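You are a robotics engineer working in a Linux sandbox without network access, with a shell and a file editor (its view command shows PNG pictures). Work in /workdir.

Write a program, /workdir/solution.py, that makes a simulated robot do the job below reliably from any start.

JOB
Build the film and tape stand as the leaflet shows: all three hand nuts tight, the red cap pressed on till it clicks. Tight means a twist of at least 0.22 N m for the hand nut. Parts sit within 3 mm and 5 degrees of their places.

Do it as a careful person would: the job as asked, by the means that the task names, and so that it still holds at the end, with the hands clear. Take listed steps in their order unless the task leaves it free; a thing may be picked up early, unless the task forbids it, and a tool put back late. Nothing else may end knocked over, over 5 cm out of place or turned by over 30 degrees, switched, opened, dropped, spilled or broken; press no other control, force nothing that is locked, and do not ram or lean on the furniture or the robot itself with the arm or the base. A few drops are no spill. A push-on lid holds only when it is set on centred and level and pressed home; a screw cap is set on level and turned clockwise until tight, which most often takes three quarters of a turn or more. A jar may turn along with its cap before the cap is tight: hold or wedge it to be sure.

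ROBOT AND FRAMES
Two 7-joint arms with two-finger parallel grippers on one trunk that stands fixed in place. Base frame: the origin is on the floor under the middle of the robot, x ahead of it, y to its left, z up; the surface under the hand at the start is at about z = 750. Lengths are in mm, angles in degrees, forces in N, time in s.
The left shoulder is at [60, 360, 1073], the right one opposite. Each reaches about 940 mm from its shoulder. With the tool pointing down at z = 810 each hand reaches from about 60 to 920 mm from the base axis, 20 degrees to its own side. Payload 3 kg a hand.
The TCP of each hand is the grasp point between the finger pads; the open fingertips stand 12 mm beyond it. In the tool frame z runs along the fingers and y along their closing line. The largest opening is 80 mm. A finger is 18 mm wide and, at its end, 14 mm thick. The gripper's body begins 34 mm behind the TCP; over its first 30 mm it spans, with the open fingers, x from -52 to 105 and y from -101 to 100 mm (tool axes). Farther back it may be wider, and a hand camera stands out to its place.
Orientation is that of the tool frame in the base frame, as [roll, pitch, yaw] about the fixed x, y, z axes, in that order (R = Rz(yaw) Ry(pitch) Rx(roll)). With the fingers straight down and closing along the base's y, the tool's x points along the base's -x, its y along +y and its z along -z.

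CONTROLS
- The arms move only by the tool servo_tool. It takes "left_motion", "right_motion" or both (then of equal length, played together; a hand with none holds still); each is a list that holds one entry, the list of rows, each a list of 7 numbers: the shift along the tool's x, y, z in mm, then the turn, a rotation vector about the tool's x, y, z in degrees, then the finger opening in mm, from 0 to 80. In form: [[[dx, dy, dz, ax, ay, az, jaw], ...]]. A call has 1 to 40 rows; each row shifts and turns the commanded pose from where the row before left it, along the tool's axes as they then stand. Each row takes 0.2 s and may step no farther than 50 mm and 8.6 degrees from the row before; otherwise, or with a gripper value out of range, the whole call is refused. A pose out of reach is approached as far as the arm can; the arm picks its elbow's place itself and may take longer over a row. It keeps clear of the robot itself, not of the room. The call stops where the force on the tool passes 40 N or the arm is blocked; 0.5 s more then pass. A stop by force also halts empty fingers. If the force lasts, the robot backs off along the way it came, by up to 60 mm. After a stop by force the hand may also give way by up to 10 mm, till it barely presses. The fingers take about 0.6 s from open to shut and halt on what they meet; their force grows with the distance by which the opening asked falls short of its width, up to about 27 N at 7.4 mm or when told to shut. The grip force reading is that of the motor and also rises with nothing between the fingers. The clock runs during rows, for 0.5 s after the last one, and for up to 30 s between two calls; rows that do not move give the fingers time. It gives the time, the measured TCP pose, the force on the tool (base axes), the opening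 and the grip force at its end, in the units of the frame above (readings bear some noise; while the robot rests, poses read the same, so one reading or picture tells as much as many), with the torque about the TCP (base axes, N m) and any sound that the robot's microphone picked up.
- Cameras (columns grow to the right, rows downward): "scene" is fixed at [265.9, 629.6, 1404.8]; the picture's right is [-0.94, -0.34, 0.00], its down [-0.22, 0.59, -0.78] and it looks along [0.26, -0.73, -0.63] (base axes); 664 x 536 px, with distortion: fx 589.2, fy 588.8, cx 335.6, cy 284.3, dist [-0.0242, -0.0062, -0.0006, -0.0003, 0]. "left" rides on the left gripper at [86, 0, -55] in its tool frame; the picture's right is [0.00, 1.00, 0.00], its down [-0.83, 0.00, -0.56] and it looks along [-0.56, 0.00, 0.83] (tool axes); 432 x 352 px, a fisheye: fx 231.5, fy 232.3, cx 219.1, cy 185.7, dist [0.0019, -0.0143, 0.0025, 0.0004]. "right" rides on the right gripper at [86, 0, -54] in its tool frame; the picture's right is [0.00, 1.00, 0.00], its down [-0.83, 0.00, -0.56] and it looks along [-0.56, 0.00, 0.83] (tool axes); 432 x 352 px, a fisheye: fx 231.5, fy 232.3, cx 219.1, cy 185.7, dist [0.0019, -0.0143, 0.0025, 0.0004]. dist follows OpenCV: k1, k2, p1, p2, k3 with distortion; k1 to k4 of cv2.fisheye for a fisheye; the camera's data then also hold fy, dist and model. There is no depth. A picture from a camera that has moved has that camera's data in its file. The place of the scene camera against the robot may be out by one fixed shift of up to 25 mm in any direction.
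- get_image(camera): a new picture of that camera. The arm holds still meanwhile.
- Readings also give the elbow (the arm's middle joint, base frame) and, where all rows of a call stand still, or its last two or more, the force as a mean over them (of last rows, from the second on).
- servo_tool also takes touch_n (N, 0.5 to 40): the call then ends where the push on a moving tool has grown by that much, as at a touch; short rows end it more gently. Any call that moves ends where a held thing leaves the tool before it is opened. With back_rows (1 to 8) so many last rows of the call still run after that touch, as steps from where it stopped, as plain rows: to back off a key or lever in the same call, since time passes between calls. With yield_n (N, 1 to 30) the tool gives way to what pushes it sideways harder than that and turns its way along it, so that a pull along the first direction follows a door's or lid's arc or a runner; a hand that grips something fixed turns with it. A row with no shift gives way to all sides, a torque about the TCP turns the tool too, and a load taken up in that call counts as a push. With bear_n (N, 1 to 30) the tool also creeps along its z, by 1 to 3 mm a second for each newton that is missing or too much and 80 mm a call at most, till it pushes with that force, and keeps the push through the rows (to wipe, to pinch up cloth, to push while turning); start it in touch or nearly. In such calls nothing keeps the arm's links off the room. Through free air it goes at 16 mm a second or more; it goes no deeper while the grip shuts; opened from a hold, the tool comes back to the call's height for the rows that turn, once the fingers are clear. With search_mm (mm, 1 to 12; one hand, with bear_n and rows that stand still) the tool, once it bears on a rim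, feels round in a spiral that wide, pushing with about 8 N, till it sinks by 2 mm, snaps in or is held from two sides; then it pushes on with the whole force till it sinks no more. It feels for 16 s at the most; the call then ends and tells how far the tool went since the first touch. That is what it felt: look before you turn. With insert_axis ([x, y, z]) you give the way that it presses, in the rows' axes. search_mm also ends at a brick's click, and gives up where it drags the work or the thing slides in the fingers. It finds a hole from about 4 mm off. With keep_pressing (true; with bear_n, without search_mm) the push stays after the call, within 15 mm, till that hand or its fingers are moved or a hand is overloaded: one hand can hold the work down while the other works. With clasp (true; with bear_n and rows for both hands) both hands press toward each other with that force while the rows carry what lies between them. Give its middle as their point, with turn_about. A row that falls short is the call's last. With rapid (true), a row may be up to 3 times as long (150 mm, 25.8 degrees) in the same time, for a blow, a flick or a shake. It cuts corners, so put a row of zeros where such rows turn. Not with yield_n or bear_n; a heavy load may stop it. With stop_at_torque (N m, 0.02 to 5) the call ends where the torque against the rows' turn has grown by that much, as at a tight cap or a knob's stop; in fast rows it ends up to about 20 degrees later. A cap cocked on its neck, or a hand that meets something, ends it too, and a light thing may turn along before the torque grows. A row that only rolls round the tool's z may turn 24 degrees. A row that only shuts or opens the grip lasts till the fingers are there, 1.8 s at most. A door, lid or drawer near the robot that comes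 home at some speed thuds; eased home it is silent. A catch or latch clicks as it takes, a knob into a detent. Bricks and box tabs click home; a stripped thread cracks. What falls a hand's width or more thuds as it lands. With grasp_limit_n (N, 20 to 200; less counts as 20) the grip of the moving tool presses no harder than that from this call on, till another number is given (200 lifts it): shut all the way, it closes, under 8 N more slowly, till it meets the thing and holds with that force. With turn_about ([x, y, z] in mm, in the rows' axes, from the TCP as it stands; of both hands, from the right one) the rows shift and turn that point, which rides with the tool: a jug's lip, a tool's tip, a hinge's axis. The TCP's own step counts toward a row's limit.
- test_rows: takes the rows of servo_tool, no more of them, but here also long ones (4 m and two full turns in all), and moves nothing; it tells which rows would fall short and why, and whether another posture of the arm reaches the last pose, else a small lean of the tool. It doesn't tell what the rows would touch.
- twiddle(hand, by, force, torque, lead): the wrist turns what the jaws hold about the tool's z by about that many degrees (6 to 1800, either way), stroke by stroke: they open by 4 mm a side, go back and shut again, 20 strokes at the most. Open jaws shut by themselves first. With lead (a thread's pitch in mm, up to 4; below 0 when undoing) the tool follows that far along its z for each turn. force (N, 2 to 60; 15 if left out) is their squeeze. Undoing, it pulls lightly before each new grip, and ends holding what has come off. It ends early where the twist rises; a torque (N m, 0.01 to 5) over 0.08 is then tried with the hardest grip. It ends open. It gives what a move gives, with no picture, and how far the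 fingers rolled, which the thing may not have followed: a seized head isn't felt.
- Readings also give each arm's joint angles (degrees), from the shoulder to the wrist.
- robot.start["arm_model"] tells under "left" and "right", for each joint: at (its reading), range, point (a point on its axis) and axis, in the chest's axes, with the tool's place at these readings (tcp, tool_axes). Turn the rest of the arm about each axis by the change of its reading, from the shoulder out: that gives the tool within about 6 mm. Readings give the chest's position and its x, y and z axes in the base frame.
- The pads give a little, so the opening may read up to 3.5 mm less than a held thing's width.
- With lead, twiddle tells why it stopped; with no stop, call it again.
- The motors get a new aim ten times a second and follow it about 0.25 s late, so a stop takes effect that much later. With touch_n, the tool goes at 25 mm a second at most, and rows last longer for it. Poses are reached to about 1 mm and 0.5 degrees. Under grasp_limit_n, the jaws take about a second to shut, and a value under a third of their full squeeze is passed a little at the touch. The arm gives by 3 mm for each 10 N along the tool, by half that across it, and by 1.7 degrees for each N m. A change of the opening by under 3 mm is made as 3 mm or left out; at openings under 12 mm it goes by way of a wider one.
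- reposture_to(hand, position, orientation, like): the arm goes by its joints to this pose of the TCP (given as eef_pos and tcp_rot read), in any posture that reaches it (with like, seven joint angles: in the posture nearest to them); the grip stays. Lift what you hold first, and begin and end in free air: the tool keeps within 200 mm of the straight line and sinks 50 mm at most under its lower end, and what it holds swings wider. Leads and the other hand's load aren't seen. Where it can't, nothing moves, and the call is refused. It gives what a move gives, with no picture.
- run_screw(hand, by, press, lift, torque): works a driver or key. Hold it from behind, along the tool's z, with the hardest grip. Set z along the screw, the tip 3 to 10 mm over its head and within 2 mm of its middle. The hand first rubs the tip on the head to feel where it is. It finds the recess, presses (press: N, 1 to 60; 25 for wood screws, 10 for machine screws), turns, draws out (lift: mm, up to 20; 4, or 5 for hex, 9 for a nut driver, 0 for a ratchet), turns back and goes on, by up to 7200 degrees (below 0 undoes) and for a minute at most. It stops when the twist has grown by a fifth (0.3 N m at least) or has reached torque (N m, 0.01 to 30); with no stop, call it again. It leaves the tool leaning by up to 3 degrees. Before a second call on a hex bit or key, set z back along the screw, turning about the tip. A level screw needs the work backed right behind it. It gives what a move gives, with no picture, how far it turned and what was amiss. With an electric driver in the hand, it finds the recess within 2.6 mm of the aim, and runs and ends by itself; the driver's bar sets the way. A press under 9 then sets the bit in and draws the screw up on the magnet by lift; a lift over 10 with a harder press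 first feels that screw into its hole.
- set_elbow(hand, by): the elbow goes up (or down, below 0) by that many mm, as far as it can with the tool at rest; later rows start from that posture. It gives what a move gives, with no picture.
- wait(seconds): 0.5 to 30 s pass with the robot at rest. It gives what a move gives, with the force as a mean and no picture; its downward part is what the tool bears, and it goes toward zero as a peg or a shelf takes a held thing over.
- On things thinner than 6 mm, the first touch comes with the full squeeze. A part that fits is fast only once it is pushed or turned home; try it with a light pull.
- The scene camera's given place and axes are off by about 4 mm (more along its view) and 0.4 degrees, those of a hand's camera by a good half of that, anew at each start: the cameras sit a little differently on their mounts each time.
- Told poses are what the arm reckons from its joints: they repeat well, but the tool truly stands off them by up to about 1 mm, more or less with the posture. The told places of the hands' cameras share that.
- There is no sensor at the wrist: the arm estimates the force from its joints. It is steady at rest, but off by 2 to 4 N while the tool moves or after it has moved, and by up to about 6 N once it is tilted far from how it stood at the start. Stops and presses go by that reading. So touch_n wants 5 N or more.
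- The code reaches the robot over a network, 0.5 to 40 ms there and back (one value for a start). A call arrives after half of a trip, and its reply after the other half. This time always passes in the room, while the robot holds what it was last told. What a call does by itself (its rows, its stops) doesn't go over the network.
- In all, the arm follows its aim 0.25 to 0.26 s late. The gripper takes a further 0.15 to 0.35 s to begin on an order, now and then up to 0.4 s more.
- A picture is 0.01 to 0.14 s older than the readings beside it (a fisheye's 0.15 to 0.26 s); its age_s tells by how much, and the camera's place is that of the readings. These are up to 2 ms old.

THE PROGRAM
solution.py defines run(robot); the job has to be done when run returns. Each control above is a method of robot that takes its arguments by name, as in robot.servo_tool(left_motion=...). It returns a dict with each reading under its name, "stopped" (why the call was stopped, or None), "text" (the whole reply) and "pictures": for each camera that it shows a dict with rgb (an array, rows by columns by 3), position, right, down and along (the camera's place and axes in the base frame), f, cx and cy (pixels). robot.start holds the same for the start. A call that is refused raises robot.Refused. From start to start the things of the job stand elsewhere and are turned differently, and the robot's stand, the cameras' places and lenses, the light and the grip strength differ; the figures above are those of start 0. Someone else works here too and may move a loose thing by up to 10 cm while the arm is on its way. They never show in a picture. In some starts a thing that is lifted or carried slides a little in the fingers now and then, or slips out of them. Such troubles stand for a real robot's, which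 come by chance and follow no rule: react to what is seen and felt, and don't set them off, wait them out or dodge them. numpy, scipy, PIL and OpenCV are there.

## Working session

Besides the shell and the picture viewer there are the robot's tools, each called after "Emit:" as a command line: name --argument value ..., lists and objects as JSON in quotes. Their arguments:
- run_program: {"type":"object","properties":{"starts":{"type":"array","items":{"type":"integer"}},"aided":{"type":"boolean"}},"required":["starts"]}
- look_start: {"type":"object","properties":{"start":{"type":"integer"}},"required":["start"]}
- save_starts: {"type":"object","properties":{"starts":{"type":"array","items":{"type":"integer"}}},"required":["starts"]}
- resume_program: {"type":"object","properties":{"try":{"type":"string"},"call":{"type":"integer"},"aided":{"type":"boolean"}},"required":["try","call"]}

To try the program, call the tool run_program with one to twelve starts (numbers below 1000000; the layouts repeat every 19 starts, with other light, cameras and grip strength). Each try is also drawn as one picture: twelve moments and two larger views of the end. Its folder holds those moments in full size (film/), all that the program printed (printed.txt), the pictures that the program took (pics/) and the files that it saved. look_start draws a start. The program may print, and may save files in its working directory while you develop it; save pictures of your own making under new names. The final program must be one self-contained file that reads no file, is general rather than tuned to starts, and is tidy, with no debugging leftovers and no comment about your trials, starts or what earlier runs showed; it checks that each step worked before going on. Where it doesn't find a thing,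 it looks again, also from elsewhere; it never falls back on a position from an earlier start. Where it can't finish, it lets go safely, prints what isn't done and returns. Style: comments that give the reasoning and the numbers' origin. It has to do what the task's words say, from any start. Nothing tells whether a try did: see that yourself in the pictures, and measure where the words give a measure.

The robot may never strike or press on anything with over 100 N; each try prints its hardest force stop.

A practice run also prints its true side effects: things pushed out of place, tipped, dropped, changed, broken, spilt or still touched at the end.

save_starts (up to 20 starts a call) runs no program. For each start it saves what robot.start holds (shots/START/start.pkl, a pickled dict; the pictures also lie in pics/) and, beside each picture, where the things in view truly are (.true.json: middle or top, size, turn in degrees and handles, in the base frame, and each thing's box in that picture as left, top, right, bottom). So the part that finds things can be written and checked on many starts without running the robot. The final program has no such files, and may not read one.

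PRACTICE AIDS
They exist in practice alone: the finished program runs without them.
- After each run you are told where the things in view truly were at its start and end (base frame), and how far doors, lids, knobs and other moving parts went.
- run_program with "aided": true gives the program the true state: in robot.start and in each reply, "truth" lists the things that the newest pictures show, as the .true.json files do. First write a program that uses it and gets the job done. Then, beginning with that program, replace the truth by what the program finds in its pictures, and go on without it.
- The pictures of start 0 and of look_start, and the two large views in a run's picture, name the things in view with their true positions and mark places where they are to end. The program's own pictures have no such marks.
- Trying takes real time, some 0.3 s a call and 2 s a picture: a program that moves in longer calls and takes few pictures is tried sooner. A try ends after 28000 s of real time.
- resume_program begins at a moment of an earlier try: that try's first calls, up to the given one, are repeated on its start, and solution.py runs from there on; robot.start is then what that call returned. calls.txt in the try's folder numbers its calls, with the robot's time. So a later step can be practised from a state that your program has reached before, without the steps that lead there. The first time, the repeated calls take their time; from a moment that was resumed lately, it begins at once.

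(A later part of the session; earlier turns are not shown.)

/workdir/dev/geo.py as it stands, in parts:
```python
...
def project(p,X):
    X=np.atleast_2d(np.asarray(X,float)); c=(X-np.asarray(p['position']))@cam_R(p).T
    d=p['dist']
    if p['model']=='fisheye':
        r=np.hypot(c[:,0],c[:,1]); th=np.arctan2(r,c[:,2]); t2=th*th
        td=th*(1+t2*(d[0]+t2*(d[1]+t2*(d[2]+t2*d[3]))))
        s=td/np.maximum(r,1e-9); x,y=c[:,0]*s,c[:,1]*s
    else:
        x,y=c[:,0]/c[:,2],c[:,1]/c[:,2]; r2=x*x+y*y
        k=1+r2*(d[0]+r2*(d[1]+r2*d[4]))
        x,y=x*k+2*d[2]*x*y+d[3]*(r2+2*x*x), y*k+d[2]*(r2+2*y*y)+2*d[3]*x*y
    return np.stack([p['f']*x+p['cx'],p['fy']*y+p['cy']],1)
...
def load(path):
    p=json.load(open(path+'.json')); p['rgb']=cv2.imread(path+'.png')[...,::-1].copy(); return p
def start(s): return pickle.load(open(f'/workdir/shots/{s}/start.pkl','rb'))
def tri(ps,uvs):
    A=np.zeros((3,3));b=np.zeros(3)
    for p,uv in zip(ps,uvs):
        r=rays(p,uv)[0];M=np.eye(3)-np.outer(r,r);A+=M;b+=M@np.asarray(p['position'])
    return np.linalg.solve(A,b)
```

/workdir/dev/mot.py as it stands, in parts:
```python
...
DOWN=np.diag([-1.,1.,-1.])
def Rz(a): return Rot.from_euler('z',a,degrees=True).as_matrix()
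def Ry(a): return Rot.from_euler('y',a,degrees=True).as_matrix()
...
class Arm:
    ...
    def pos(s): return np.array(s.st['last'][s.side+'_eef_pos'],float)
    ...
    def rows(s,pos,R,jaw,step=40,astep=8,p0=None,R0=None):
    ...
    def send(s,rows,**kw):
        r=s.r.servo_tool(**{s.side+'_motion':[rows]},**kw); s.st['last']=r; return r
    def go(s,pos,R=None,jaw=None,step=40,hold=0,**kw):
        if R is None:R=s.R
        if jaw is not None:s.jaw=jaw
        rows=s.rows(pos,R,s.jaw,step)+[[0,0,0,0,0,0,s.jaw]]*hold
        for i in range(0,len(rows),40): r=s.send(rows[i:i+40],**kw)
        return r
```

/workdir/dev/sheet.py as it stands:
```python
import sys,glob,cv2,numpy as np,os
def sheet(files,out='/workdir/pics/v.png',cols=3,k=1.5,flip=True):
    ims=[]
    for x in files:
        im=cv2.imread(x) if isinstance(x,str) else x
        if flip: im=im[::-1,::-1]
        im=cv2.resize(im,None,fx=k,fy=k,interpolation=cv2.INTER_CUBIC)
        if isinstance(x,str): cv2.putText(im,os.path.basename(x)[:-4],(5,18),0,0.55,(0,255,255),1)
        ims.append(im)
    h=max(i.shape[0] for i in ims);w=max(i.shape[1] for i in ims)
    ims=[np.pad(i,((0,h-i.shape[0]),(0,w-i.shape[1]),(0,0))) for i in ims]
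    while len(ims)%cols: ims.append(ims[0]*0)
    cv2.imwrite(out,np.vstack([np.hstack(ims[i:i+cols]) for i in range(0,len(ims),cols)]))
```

View /workdir/pics/v.png

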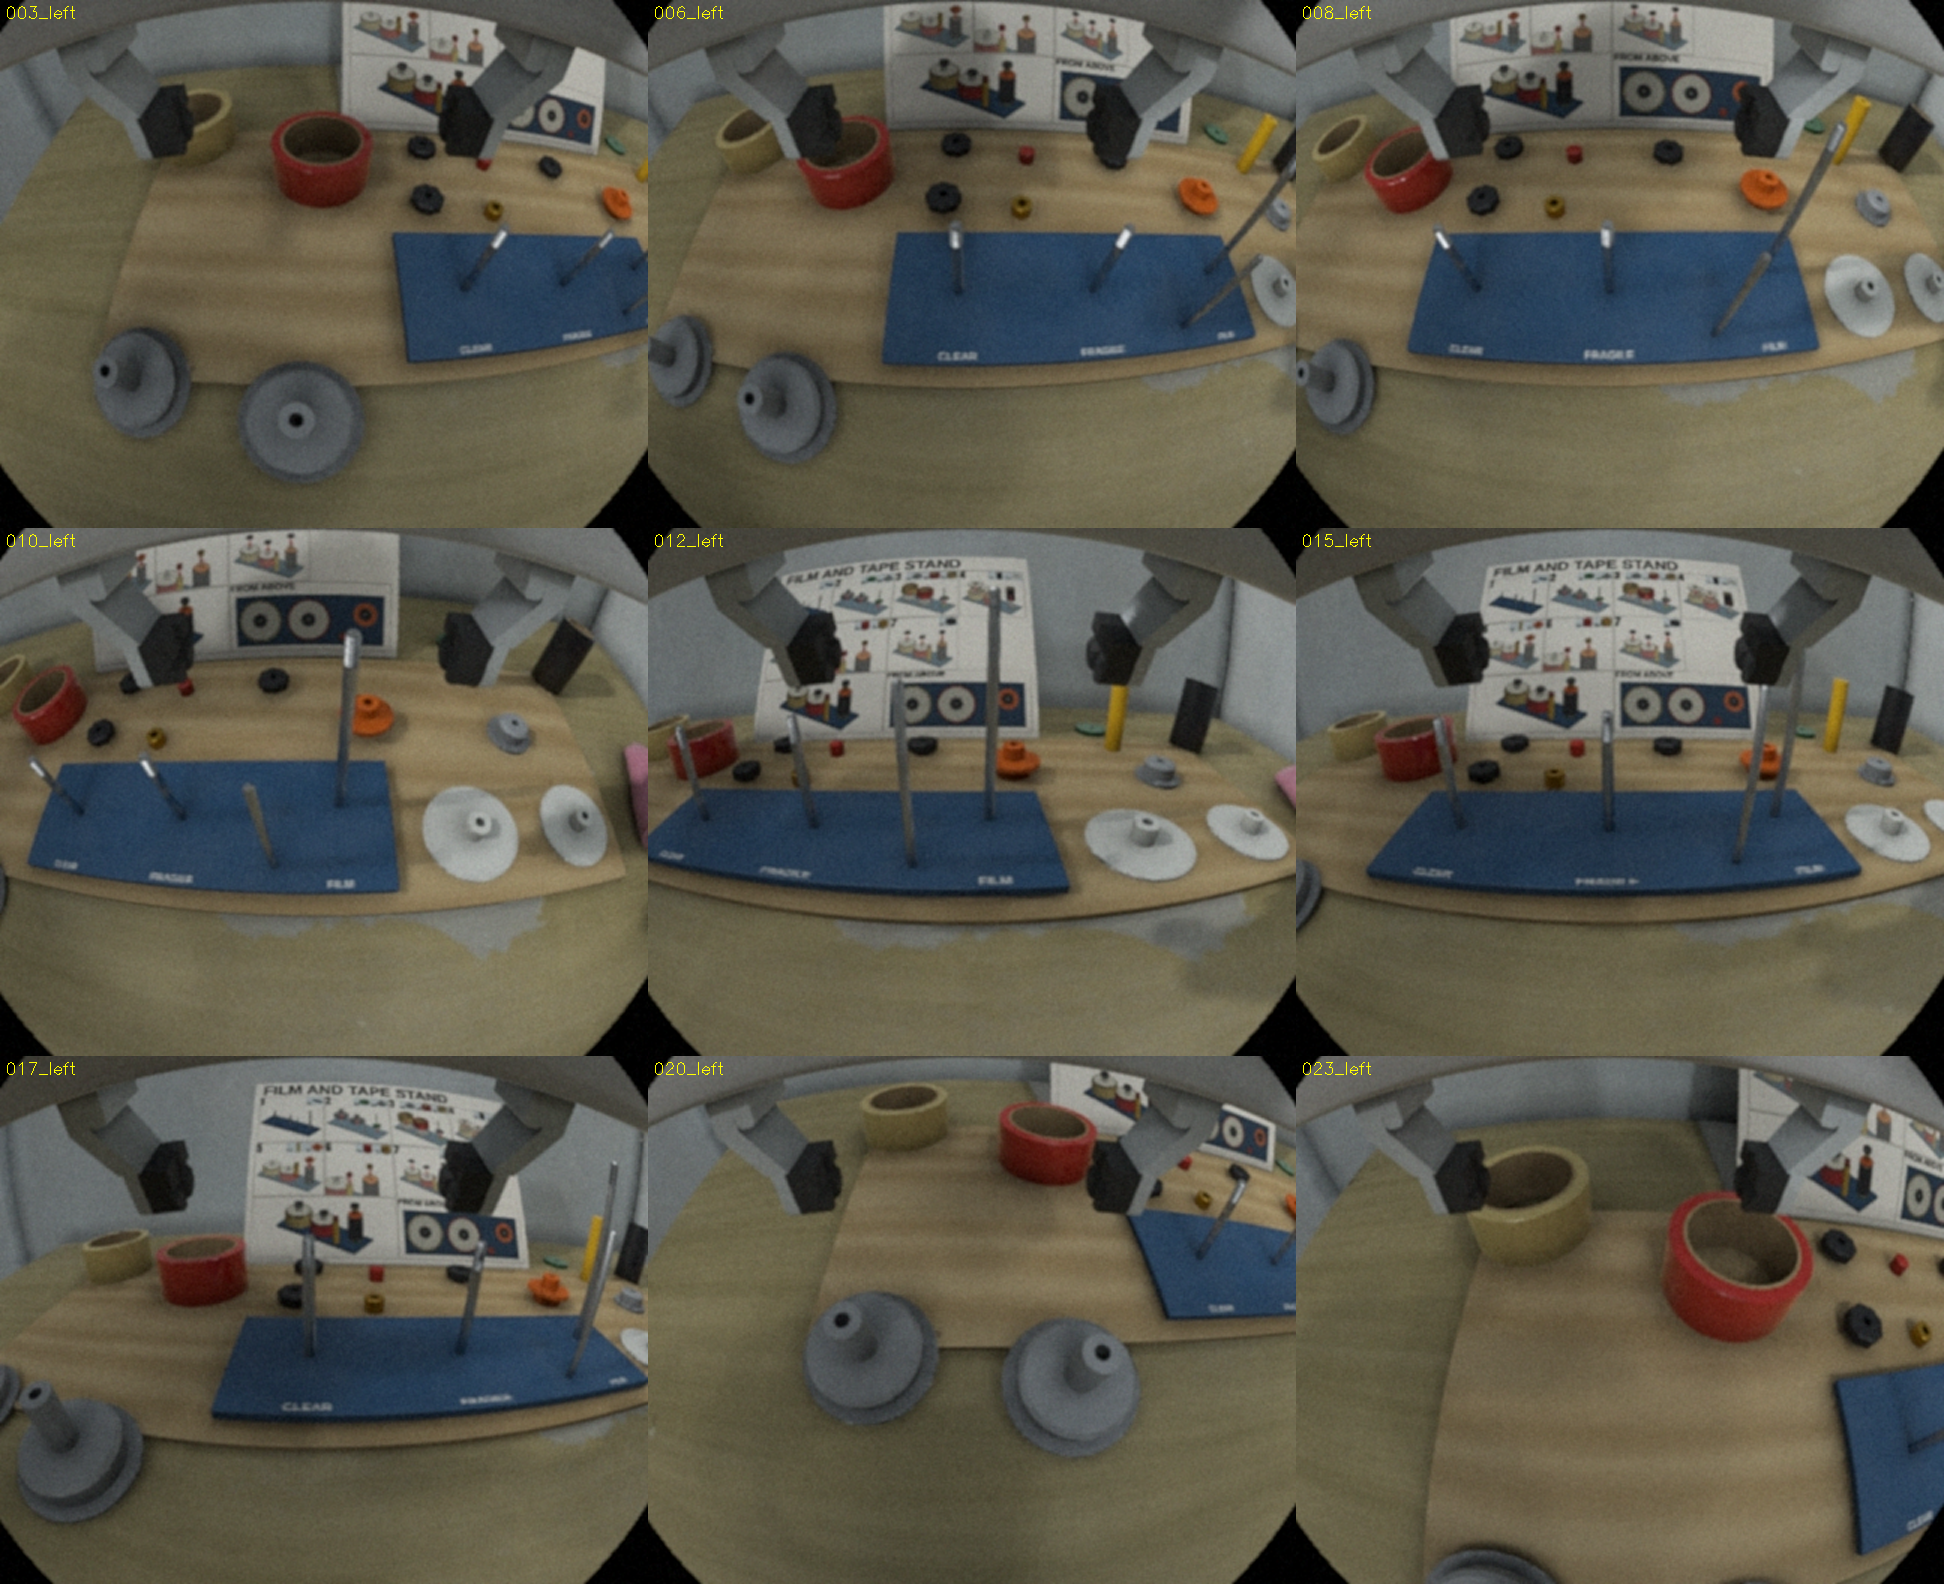

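View /workdir/pics/v2.png

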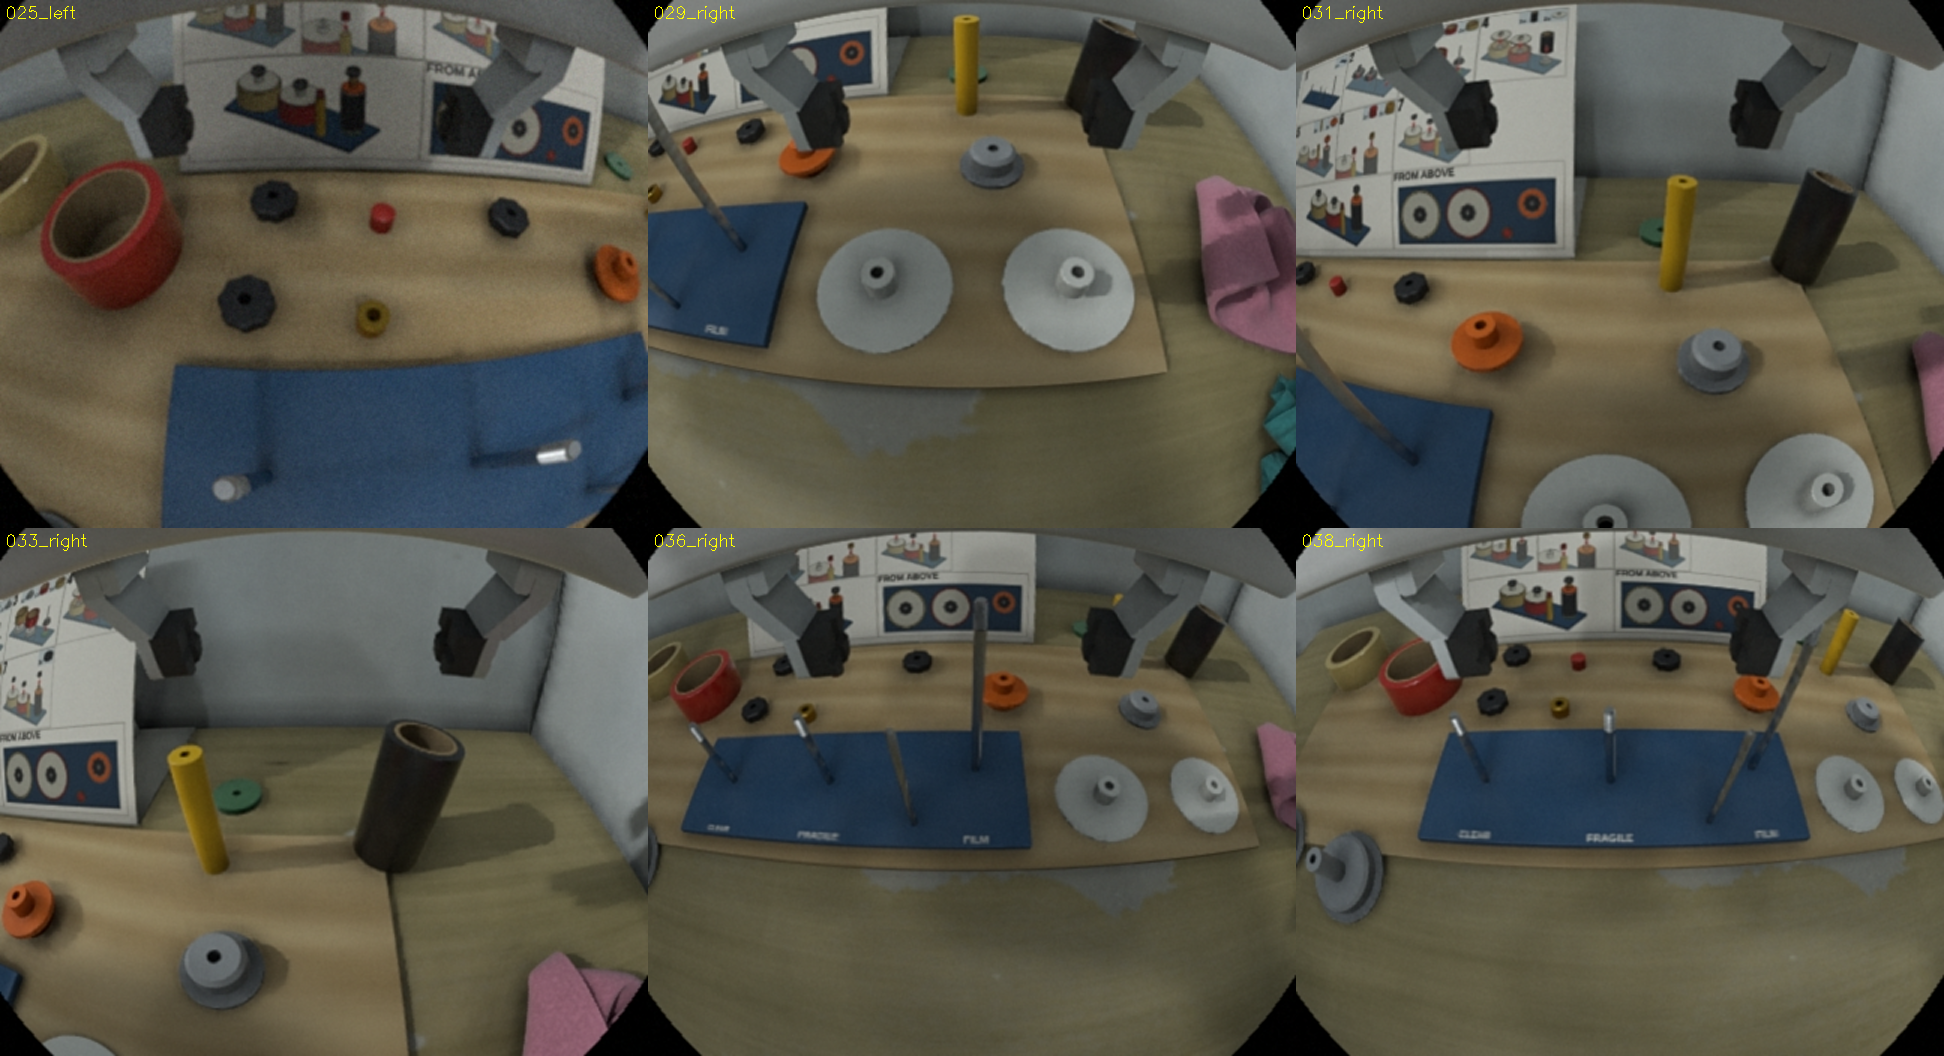

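```bash
cd /workdir; cat > dev/side.py <<'E'
# rectified view on the vertical plane through an axis, facing the camera; grid in mm
from geo import *
def side(p,x,y,z0,z1,w,k=6,gain=1.0,grid=10):
    c=np.asarray(p['position']); d=np.array([x-c[0],y-c[1],0]);d/=np.linalg.norm(d); u=np.array([d[1],-d[0],0])
    U,Z=np.meshgrid(np.arange(-w,w,1/k),np.arange(z1,z0,-1/k))
    X=np.array([x,y,0])+U[...,None]*u;X[...,2]=Z
    uv=project(p,X.reshape(-1,3)).reshape(*U.shape,2).astype('f4')
    im=cv2.remap(p['rgb'],uv[...,0],uv[...,1],cv2.INTER_CUBIC)[...,::-1]
    im=np.clip(im*gain,0,255).astype('u1').copy()
    for z in range(int(np.ceil(z0/grid))*grid,int(z1),grid):
        v=int((z1-z)*k);cv2.line(im,(0,v),(12,v),(0,255,255),1);cv2.putText(im,str(z),(14,v+4),0,.35,(0,255,255),1)
    for a in range(-int(w//grid)*grid,int(w),grid):
        v=int((a+w)*k);cv2.line(im,(v,0),(v,10),(0,255,255),1)
    return im
def top(p,x,y,z,w,k=6,gain=1.0):
    A,B=np.meshgrid(np.arange(-w,w,1/k),np.arange(-w,w,1/k))
    X=np.stack([x-B,y-A,A*0+z],-1)
    uv=project(p,X.reshape(-1,3)).reshape(*A.shape,2).astype('f4')
    im=cv2.remap(p['rgb'],uv[...,0],uv[...,1],cv2.INTER_CUBIC)[...,::-1]
    return np.clip(im*gain,0,255).astype('u1').copy()
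E
python3 -c "
import sys; sys.path.insert(0,'dev')
from side import *
from sheet import sheet
P=lambda n:load('runs/005_start11/pics/'+n)
def uv(x,y): return (431-((x%648)-.25)/1.5,351-((y%528)-.25)/1.5)
def T(*a): return tri([P(n) for n,_,_ in a],[uv(x,y) for _,x,y in a]).round(1)
print('A foot',T(('003_left',467,287),('006_left',958,290),('008_left',1478,288),('017_left',311,1353)))
print('A top',T(('003_left',504,230),('006_left',955,226),('008_left',1440,232),('017_left',308,1234),('025_left',228,488)))
print('B foot',T(('006_left',1094,288),('008_left',1609,291),('015_left',1609,828),('017_left',464,1351)))
print('B top',T(('006_left',1128,230),('008_left',1607,226),('015_left',1607,712),('017_left',481,1243),('025_left',574,449)))
print('P foot',T(('008_left',1717,333),('010_left',273,864),('012_left',910,863),('015_left',1739,860)))
print('P top',T(('008_left',1767,255),('010_left',248,786),('012_left',898,678)))
print('C foot',T(('010_left',340,803),('012_left',990,819),('015_left',1775,814)))
print('C top',T(('008_left',1841,126),('010_left',353,633),('012_left',994,590),('017_left',614,1161)))
print('corners',T(('006_left',897,234),('017_left',246,1318),('025_left',175,366)),T(('006_left',884,361),('017_left',213,1412),('008_left',1409,349)),T(('010_left',385,762),('008_left',1788,234),('012_left',1034,792)),T(('010_left',399,888),('008_left',1818,347),('012_left',1069,886)))
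"
```

```text
A foot [522.   75.1 767.4]
A top [522.2  76.3 848.9]
B foot [520.4 -36.2 768.4]
B top [522.2 -35.3 849.4]
P foot [ 481.6 -117.   768.5]
P top [ 482.7 -116.6  876.9]
C foot [ 538.1 -167.9  764.4]
C top [ 537.3 -165.9  924.2]
corners [581.3 133.4 762.4] [463.7 131.8 762.4] [ 579.8 -209.8  764.5] [ 464.8 -210.8  762.1]
```

```bash
cd /workdir; python3 -c "
import sys; sys.path.insert(0,'dev')
from side import *
from sheet import sheet
P=lambda n:load('runs/005_start11/pics/'+n)
g=1.6
ims=[side(P('017_left'),522.3,76,750,870,18,6,g),side(P('015_left'),522.3,-36,750,870,18,6,g),side(P('012_left'),483,-117,775,895,18,6,g),side(P('012_left'),538,-166,820,940,18,6,g),side(P('010_left'),538,-166,820,940,18,6,g),side(P('025_left'),522.3,-36,750,870,18,6,g),side(P('033_right'),713,-340,750,870,18,6,g)]
a=np.hstack(ims)
ims=[side(P('017_left'),419,212,700,840,50,5,g),side(P('012_left'),513,-285,720,800,50,5,g),side(P('012_left'),634,-198,740,810,35,7,g)]
cv2.imwrite('pics/v.png',a)
ims=[side(P('017_left'),419,212,720,830,50,5,g),side(P('012_left'),513,-285,720,830,50,5,g),side(P('012_left'),634,-198,745,800,25*1.2,10,g)[:,:500],side(P('029_right'),626,-361,735,790,30,10,g)[:,:500],side(P('031_right'),634,-198,745,800,30,10,g)[:,50:550],side(P('015_left'),692,-102,745,800,25,10,g*1.5)]
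sheet(ims,'pics/v2.png',k=1,flip=False)
"
```

```text
(no output)
```

View /workdir/pics/v.png

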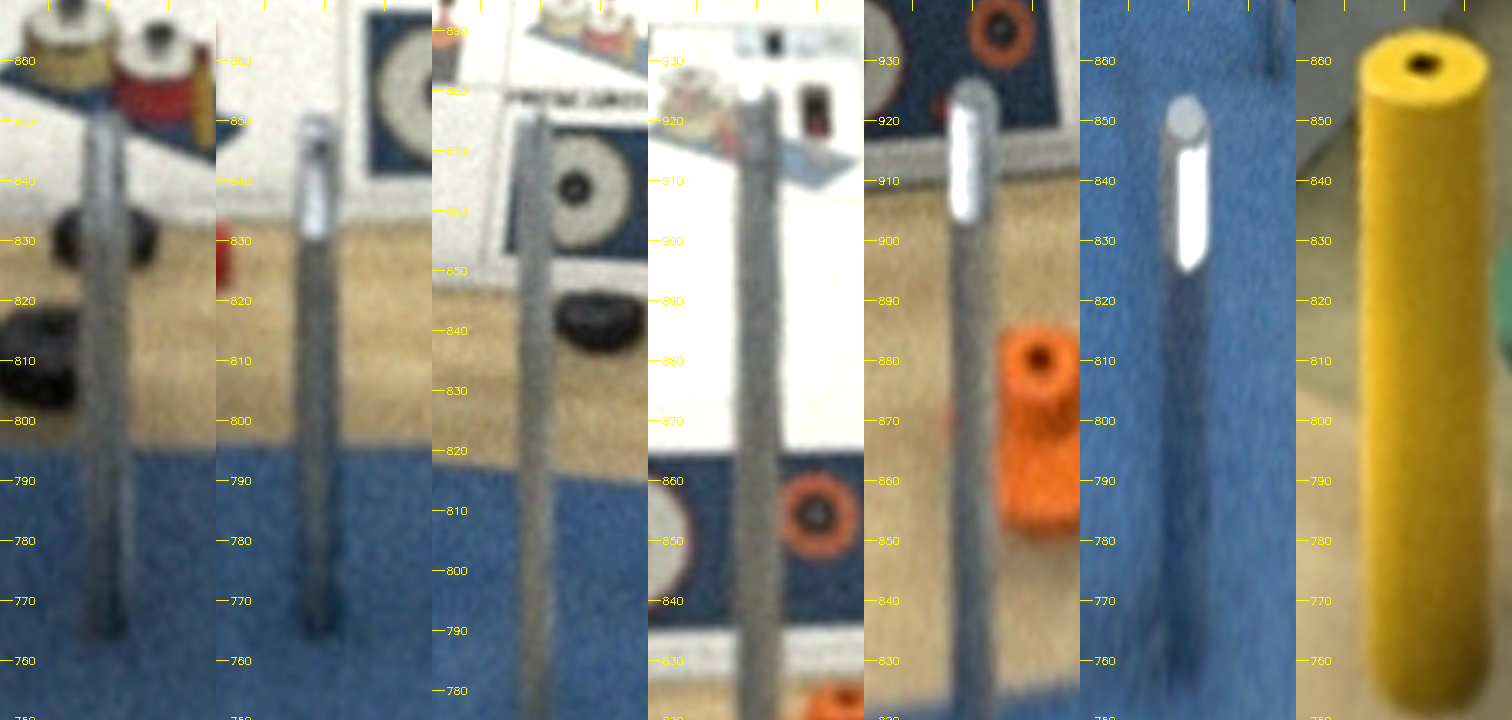

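View /workdir/pics/v2.png

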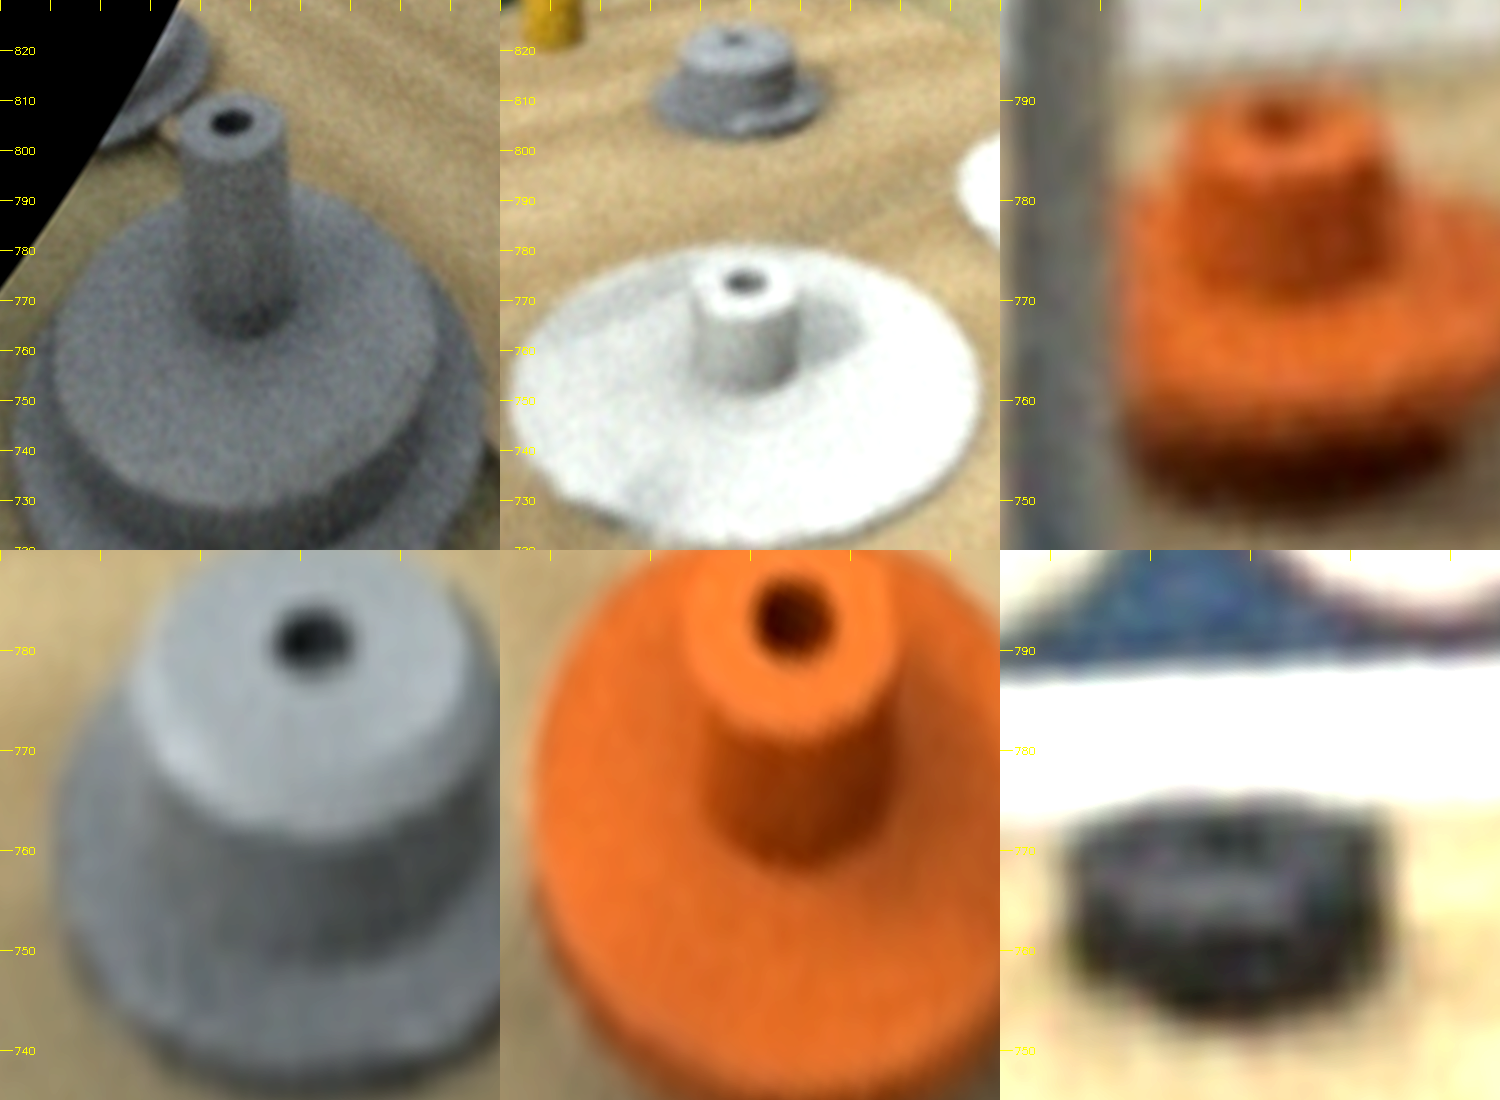

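```bash
cd /workdir; cat dev/mot.py > solution.py; cat >> solution.py <<'E'
import json,time
def run(robot):
    st={'last':robot.start}
    L=Arm(robot,'left',st);Rr=Arm(robot,'right',st)
    def show(A,r,tag): print(tag,r[A.side+'_eef_pos'],r[A.side+'_tcp_rot'],r['stopped'],r['time_s'],r[A.side+'_force'])
    Rr.go([500,-300,1060],DOWN)
    for tgt in ([523,26,950],[480,200,1000]):
        show(L,L.go(tgt,DOWN),'go')
        show(L,L.send([[0,0,0,0,0,0,80]]),'still')
        r=robot.wait(seconds=1);st['last']=r;show(L,r,'wait')
        for i in range(4): show(L,L.go(tgt,DOWN),'corr')
        for i in range(4): show(L,L.send([[0.2,0,0,0,0,0,80]]),'x+.2')
        for i in range(2): show(L,L.send([[-0.4,0,0,0,0,0,80]]),'x-.4')
    print(robot.test_rows(left_motion=[L.rows([940,330,800],DOWN,80,step=1000)]))
    print(robot.test_rows(left_motion=[L.rows([840,330,800],DOWN,80,step=1000)]))
    # left camera looks at the right gripper
    Rr.go([500,-150,1080],DOWN)
    Rl=Rz(-90)@Ry(-56)@DOWN
    show(L,L.go([500,80,1100],Rl),'look')
    robot.get_image(camera='left')
    Rr.go([500,-150,1080],Rz(90)@DOWN)
    robot.get_image(camera='left')
    Rr.go([500,-150,1080],DOWN)
    Rr.go([500,-150,1080],Rz(-90)@DOWN,jaw=30)
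    robot.get_image(camera='left')
    robot.get_image(camera='scene')
E
```

```text
(no output)
```

Emit:
run_program --starts '[9]' --aided true

```text
start 9: the program ran to its end; ended at 37 s after 38 calls; force stops 0; side effects: none; picture: runs/006_start9/film.png
truly, at the start (base frame, mm): tape hub middle [523.0, 150.0, 782.0], turned -90.0 degrees; clear tape roll middle [723.0, 293.0, 780.0], turned 40.0 degrees; cover disc middle [513.0, -335.0, 765.0], turned -90.0 degrees; tape hub middle [489.0, 328.0, 782.0], turned 45.0 degrees; red tape roll middle [668.0, 146.0, 780.0], turned -90.0 degrees; cover disc middle [513.0, -459.0, 765.0], turned -90.0 degrees; brake pad middle [710.0, -315.0, 760.0], turned -90.0 degrees; film seat middle [813.0, -439.0, 760.0], turned -156.0 degrees; black film roll middle [652.0, -500.0, 806.0], turned 13.0 degrees; film cone middle [703.0, -93.0, 772.0], turned 159.0 degrees; brass spacer middle [703.0, -196.0, 763.0], turned -94.0 degrees; film guide middle [713.0, -390.0, 806.0], turned -90.0 degrees; pin cap middle [643.0, -85.0, 764.0], turned -103.0 degrees; hand nut middle [637.0, 34.0, 764.0], turned 61.0 degrees; hand nut middle [694.0, 7.0, 764.0], turned 71.0 degrees; hand nut middle [623.0, -230.0, 764.0], turned 19.0 degrees
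truly, at the end (base frame, mm): tape hub middle [523.0, 150.0, 782.0], turned -90.0 degrees; clear tape roll middle [723.0, 293.0, 780.0], turned 40.0 degrees; cover disc middle [513.0, -335.0, 765.0], turned -90.0 degrees; tape hub middle [489.0, 328.0, 782.0], turned 45.0 degrees; red tape roll middle [668.0, 146.0, 780.0], turned -90.0 degrees; cover disc middle [513.0, -459.0, 765.0], turned -90.0 degrees; brake pad middle [710.0, -315.0, 760.0], turned -90.0 degrees; film seat middle [813.0, -439.0, 760.0], turned -156.0 degrees; black film roll middle [652.0, -500.0, 806.0], turned 13.0 degrees; film cone middle [703.0, -93.0, 772.0], turned 159.0 degrees; brass spacer middle [703.0, -196.0, 763.0], turned -94.0 degrees; film guide middle [713.0, -390.0, 806.0], turned -90.0 degrees; pin cap middle [643.0, -85.0, 764.0], turned -103.0 degrees; hand nut middle [637.0, 34.0, 764.0], turned 61.0 degrees; hand nut middle [694.0, 7.0, 764.0], turned 71.0 degrees; hand nut middle [623.0, -230.0, 764.0], turned 19.0 degrees
 'yaw': 19.0, 'tilt': 0, 'foot_top_z': [756.0, 773.0]}], 'pictures': {}}
{'stopped': None, 'text': 'every row is in reach', 'every row is in reach': '', 'truth': [{'name': 'tape hub', 'centre': [523.0, 150.0, 782.0], 'size': [92.0, 92.0, 53.0], 'yaw': -90.0, 'tilt': 0, 'foot_top_z': [756.0, 809.0]}, {'name': 'clear tape roll', 'centre': [723.0, 293.0, 780.0], 'size': [100.0, 100.0, 48.0], 'yaw': 40.0, 'tilt': 0, 'foot_top_z': [756.0, 804.0]}, {'name': 'cover disc', 'centre': [513.0, -335.0, 765.0], 'size': [92.0, 92.0, 19.0], 'yaw': -90.0, 'tilt': 0, 'foot_top_z': [756.0, 775.0]}, {'name': 'tape hub', 'centre': [489.0, 328.0, 782.0], 'size': [92.0, 92.0, 53.0], 'yaw': 45.0, 'tilt': 0, 'foot_top_z': [756.0, 809.0]}, {'name': 'red tape roll', 'centre':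 [668.0, 146.0, 780.0], 'size': [100.0, 100.0, 48.0], 'yaw': -90.0, 'tilt': 0, 'foot_top_z': [756.0, 804.0]}, {'name': 'cover disc', 'centre': [513.0, -459.0, 765.0], 'size': [92.0, 92.0, 19.0], 'yaw': -90.0, 'tilt': 0, 'foot_top_z': [756.0, 775.0]}, {'name': 'brake pad', 'centre': [710.0, -315.0, 760.0], 'size': [48.0, 48.0, 8.0], 'yaw': -90.0, 'tilt': 0, 'foot_top_z': [756.0, 764.0]}, {'name': 'film seat', 'centre': [813.0, -439.0, 760.0], 'size': [54.0, 54.0, 21.0], 'yaw': -156.0, 'tilt': 0, 'foot_top_z': [750.0, 771.0]}, {'name': 'black film roll', 'centre': [652.0, -500.0, 806.0], 'size': [56.0, 56.0, 100.0], 'yaw': 13.0, 'tilt': 0, 'foot_top_z': [756.0, 856.0]}, {'name': 'film cone', 'centre': [703.0, -93.0, 772.0], 'size': [54.0, 54.0, 33.0], 'yaw': 159.0, 'tilt': 0, 'foot_top_z': [756.0, 789.0]}, {'name': 'brass spacer', 'centre': [703.0, -196.0, 763.0], 'size': [20.0, 20.0, 14.0], 'yaw': -94.0, 'tilt': 0, 'foot_top_z': [756.0, 770.0]}, {'name': 'film guide', 'centre': [713.0, -390.0, 806.0], 'size': [22.0, 22.0, 100.0], 'yaw': -90.0, 'tilt': 0, 'foot_top_z': [756.0, 856.0]}, {'name': 'pin cap', 'centre': [643.0, -85.0, 764.0], 'size': [18.0, 18.0, 17.0], 'yaw': -103.0, 'tilt': 0, 'foot_top_z': [756.0, 773.0]}, {'name': 'hand nut', 'centre': [637.0, 34.0, 764.0], 'size': [34.0, 34.0, 17.0], 'yaw': 61.0, 'tilt': 0, 'foot_top_z': [756.0, 773.0]}, {'name': 'hand nut', 'centre': [694.0, 7.0, 764.0], 'size': [34.0, 34.0, 17.0], 'yaw': 71.0, 'tilt': 0, 'foot_top_z': [756.0, 773.0]}, {'name': 'hand nut', 'centre': [623.0, -230.0, 764.0], 'size': [34.0, 34.0, 17.0], 'yaw': 19.0, 'tilt': 0, 'foot_top_z': [756.0, 773.0]}], 'pictures': {}}
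look [500.3, 80.1, 1101.2] [179.1, 55.9, 88.9] None 28.2 [1.8, -3.3, -0.7]
```

```bash
cd /workdir; cut -c1-330 runs/006_start9/printed.txt; python3 -c "
import sys; sys.path.insert(0,'dev')
from side import *
from sheet import *
f=[x[:-4] for x in sorted(glob.glob('runs/006_start9/pics/*left.png')) if '/000' not in x]
sheet([side(load(x),500,-150,1050,1330,140,2.3,1.3,20) for x in f],'pics/v.png',k=1,flip=False)
"
```

```text
go [523.1, 26.2, 949.3] [179.9, 0.0, -179.9] None 3.1 [0.0, 0.7, 0.2]
still [522.6, 26.5, 949.8] [-180.0, 0.0, -180.0] None 3.8 [-0.7, -0.2, 0.5]
wait [522.7, 26.5, 949.8] [-180.0, 0.0, -180.0] None 5.3 [-0.4, 0.1, 0.5]
corr [523.2, 25.4, 950.0] [-180.0, 0.0, -180.0] None 6.1 [-0.4, -0.1, 0.5]
corr [523.1, 25.5, 950.0] [-180.0, 0.0, -180.0] None 6.8 [-0.4, 0.0, 0.6]
corr [522.5, 26.4, 950.0] [-180.0, 0.0, -180.0] None 7.5 [-0.3, -0.3, 0.5]
corr [523.4, 26.9, 950.0] [-180.0, 0.0, -180.0] None 8.3 [-0.3, -0.2, 0.5]
x+.2 [523.3, 26.9, 949.9] [-180.0, 0.0, -180.0] None 9.0 [-0.4, -0.5, 0.4]
x+.2 [523.3, 26.9, 950.0] [-180.0, 0.0, -180.0] None 9.7 [-0.5, -0.5, 0.4]
x+.2 [522.3, 26.4, 949.9] [-180.0, 0.0, -180.0] None 10.4 [-0.2, -0.6, 0.5]
x+.2 [522.4, 26.4, 950.0] [-180.0, 0.0, -180.0] None 11.2 [-0.4, -0.5, 0.4]
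x-.4 [522.4, 26.4, 949.9] [-180.0, 0.0, -180.0] None 11.9 [-0.2, -0.5, 0.4]
x-.4 [523.6, 26.3, 950.1] [-180.0, 0.0, -180.0] None 12.6 [-0.5, -0.7, 0.4]
go [479.2, 200.4, 1000.1] [-179.8, 0.1, 179.9] None 14.2 [-0.1, -0.7, 0.0]
still [479.4, 199.9, 1000.0] [180.0, 0.0, 180.0] None 14.9 [-0.3, -0.1, -0.3]
wait [479.4, 199.9, 1000.0] [180.0, 0.0, 180.0] None 16.4 [-0.1, -0.2, -0.2]
corr [480.6, 200.3, 1000.0] [180.0, 0.0, 180.0] None 17.1 [-0.5, -0.1, -0.4]
corr [479.7, 199.7, 999.8] [180.0, 0.0, 180.0] None 17.9 [-0.1, -0.1, -0.7]
corr [480.4, 200.4, 1000.1] [180.0, 0.0, 180.0] None 18.6 [-0.2, 0.0, -0.6]
corr [479.6, 199.6, 1000.0] [180.0, 0.0, 180.0] None 19.3 [0.0, 0.3, -0.6]
x+.2 [479.6, 199.7, 1000.1] [180.0, 0.0, 180.0] None 20.1 [0.0, 0.3, -0.7]
x+.2 [479.6, 199.7, 1000.0] [180.0, 0.0, 180.0] None 20.8 [-0.1, 0.1, -0.7]
x+.2 [479.6, 199.7, 1000.0] [180.0, 0.0, 180.0] None 21.5 [-0.3, 0.1, -0.6]
x+.2 [479.6, 199.7, 1000.0] [180.0, 0.0, 180.0] None 22.3 [-0.2, 0.3, -0.5]
x-.4 [479.6, 199.7, 1000.0] [180.0, 0.0, 180.0] None 23.0 [0.0, 0.0, -0.6]
x-.4 [479.6, 199.7, 1000.0] [180.0, 0.0, 180.0] None 23.7 [-0.1, 0.2, -0.8]
{'stopped': None, 'text': 'left hand would fall short: row 1 (row 1: the arm is stretched; short by 84.0 mm and 0.0 degrees; no clear posture reaches the last pose from here)', 'left hand would fall short': 'row 1 (row 1: the arm is stretched; short by 84.0 mm and 0.0 degrees; no clear posture reaches the last pose from here)', 
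{'stopped': None, 'text': 'every row is in reach', 'every row is in reach': '', 'truth': [{'name': 'tape hub', 'centre': [523.0, 150.0, 782.0], 'size': [92.0, 92.0, 53.0], 'yaw': -90.0, 'tilt': 0, 'foot_top_z': [756.0, 809.0]}, {'name': 'clear tape roll', 'centre': [723.0, 293.0, 780.0], 'size': [100.0, 100.0, 48.0], 'yaw': 40.0
look [500.3, 80.1, 1101.2] [179.1, 55.9, 88.9] None 28.2 [1.8, -3.3, -0.7]
```

View /workdir/pics/v.png

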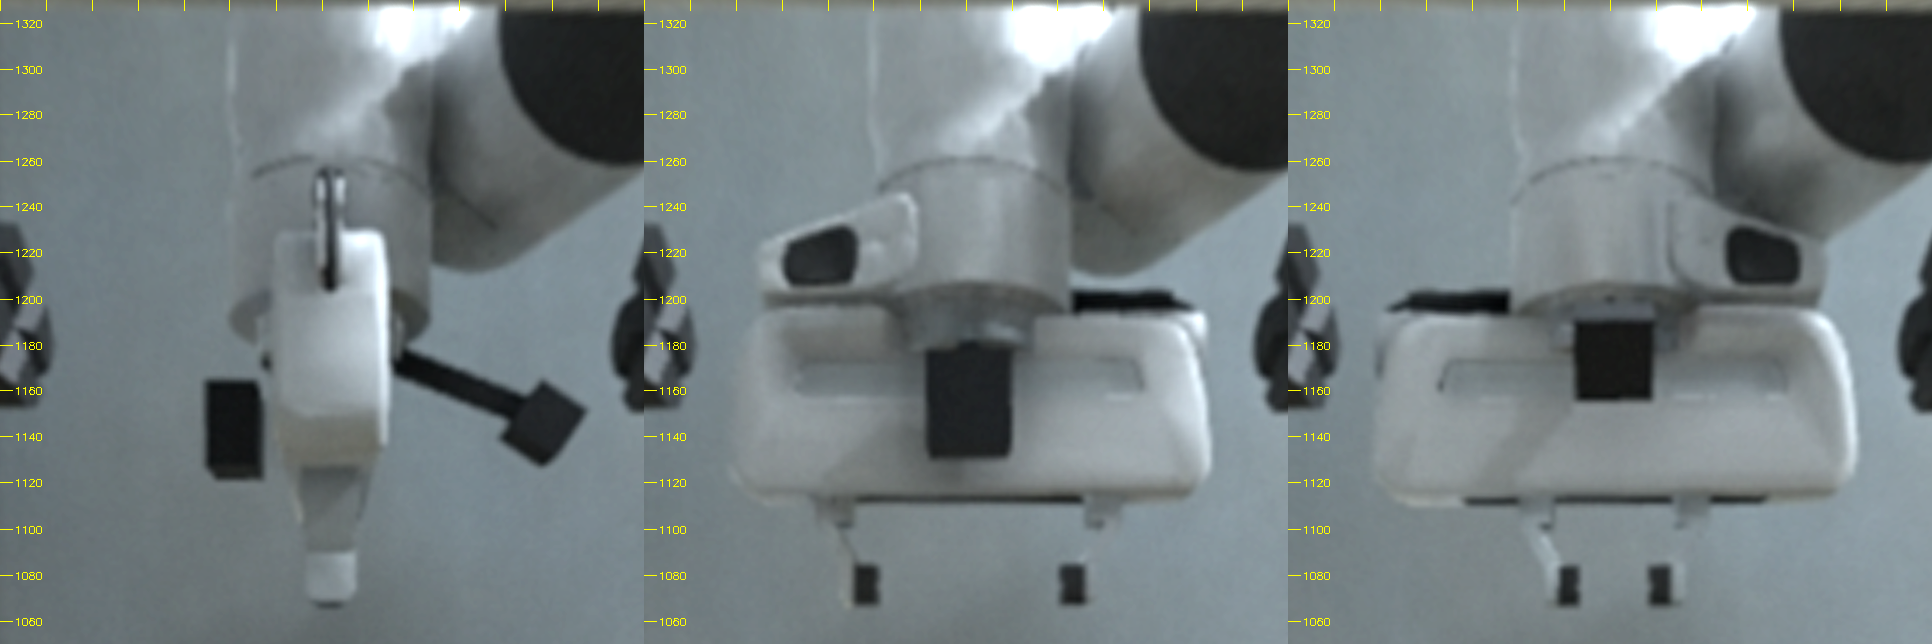

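```bash
cd /workdir; cat > dev/exp.py <<'E'
import json,time
def setup(robot):
    global st,L,Rr,rob
    rob=robot
    st={'last':robot.start}
    L=Arm(robot,'left',st);Rr=Arm(robot,'right',st)
    for A in (L,Rr): A.jaw=80. if robot.start[A.side+'_gripper_force']<5 else 0.
def show(A,r,tag):
    s=A.side
    extra={k:v for k,v in r.items() if not k.startswith(('left_','right_','chest','left joints','right joints')) and k not in('text','truth','pictures','time_s','stopped')}
    print(f"{tag:8s} t={r['time_s']}",r[s+'_eef_pos'],r[s+'_tcp_rot'],'F',r[s+'_force'],'T',r[s+'_wrist_torque'],'w',r[s+'_gripper_width'],r[s+'_gripper_force'],r['stopped'] or '',extra or '')
def still(A,n=3,jaw=None,**kw):
    if jaw is not None:A.jaw=jaw
    return A.send([[0,0,0,0,0,0,A.jaw]]*n,**kw)
def tr(name):
    r=rob.get_image(camera='scene')
    for t in r['truth']:
        if t['name']==name: print('   truth',name,t['centre'],t['tilt'],t['yaw'],t['foot_top_z'])
def pick(A,x,y,z,R=DOWN,up=980,op=80):
    A.go([A.pos[0],A.pos[1],max(up,A.pos[2])],jaw=op)
    A.go([x,y,up],R)
    A.go([x,y,z+30],R); rob.get_image(camera=A.side)
    show(A,A.go([x,y,z],R,step=10,hold=1),'down')
    show(A,still(A,1,0),'shut')
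    show(A,A.go([x,y,up],R),'up'); rob.get_image(camera=A.side)
def put(A,x,y,ztouch,zend,R=DOWN,up=980,opn=10):
    A.go([x,y,up],R)
    A.go([x,y,ztouch+6],R); show(A,A.go([x,y,ztouch+5],R,hold=1),'over'); rob.get_image(camera=A.side)
    r=A.go([x,y,ztouch-8],R,step=2,touch_n=6); show(A,r,'enter')
    if r['stopped']:
        r=still(A,3,bear_n=8,search_mm=5); show(A,r,'search')
    p=A.pos
    r=A.go([p[0],p[1],zend],R,step=5,touch_n=8); show(A,r,'seat'); rob.get_image(camera=A.side)
    show(A,still(A,3,min(80,r[A.side+'_gripper_width']+opn)),'open')
    p=A.pos
    show(A,A.go([p[0],p[1],up],R),'away')
PA,PB,PP,PC=(522.5,26),(522.5,-86),(483,-167),(538,-216)
E
cat dev/mot.py dev/exp.py > solution.py; cat >> solution.py <<'E'
def run(robot):
    setup(robot)
    pick(Rr,710,-315,769.5)
    put(Rr,*PC,925+13.5,880); tr('brake pad')
    Rr.go([550,-400,1000])
    pick(L,523,150,809-3)
    put(L,*PA,850+50,805); tr('tape hub')
    pick(L,489,328,809-3)
    put(L,*PB,850+50,805); tr('tape hub')
E
```

```text
(no output)
```

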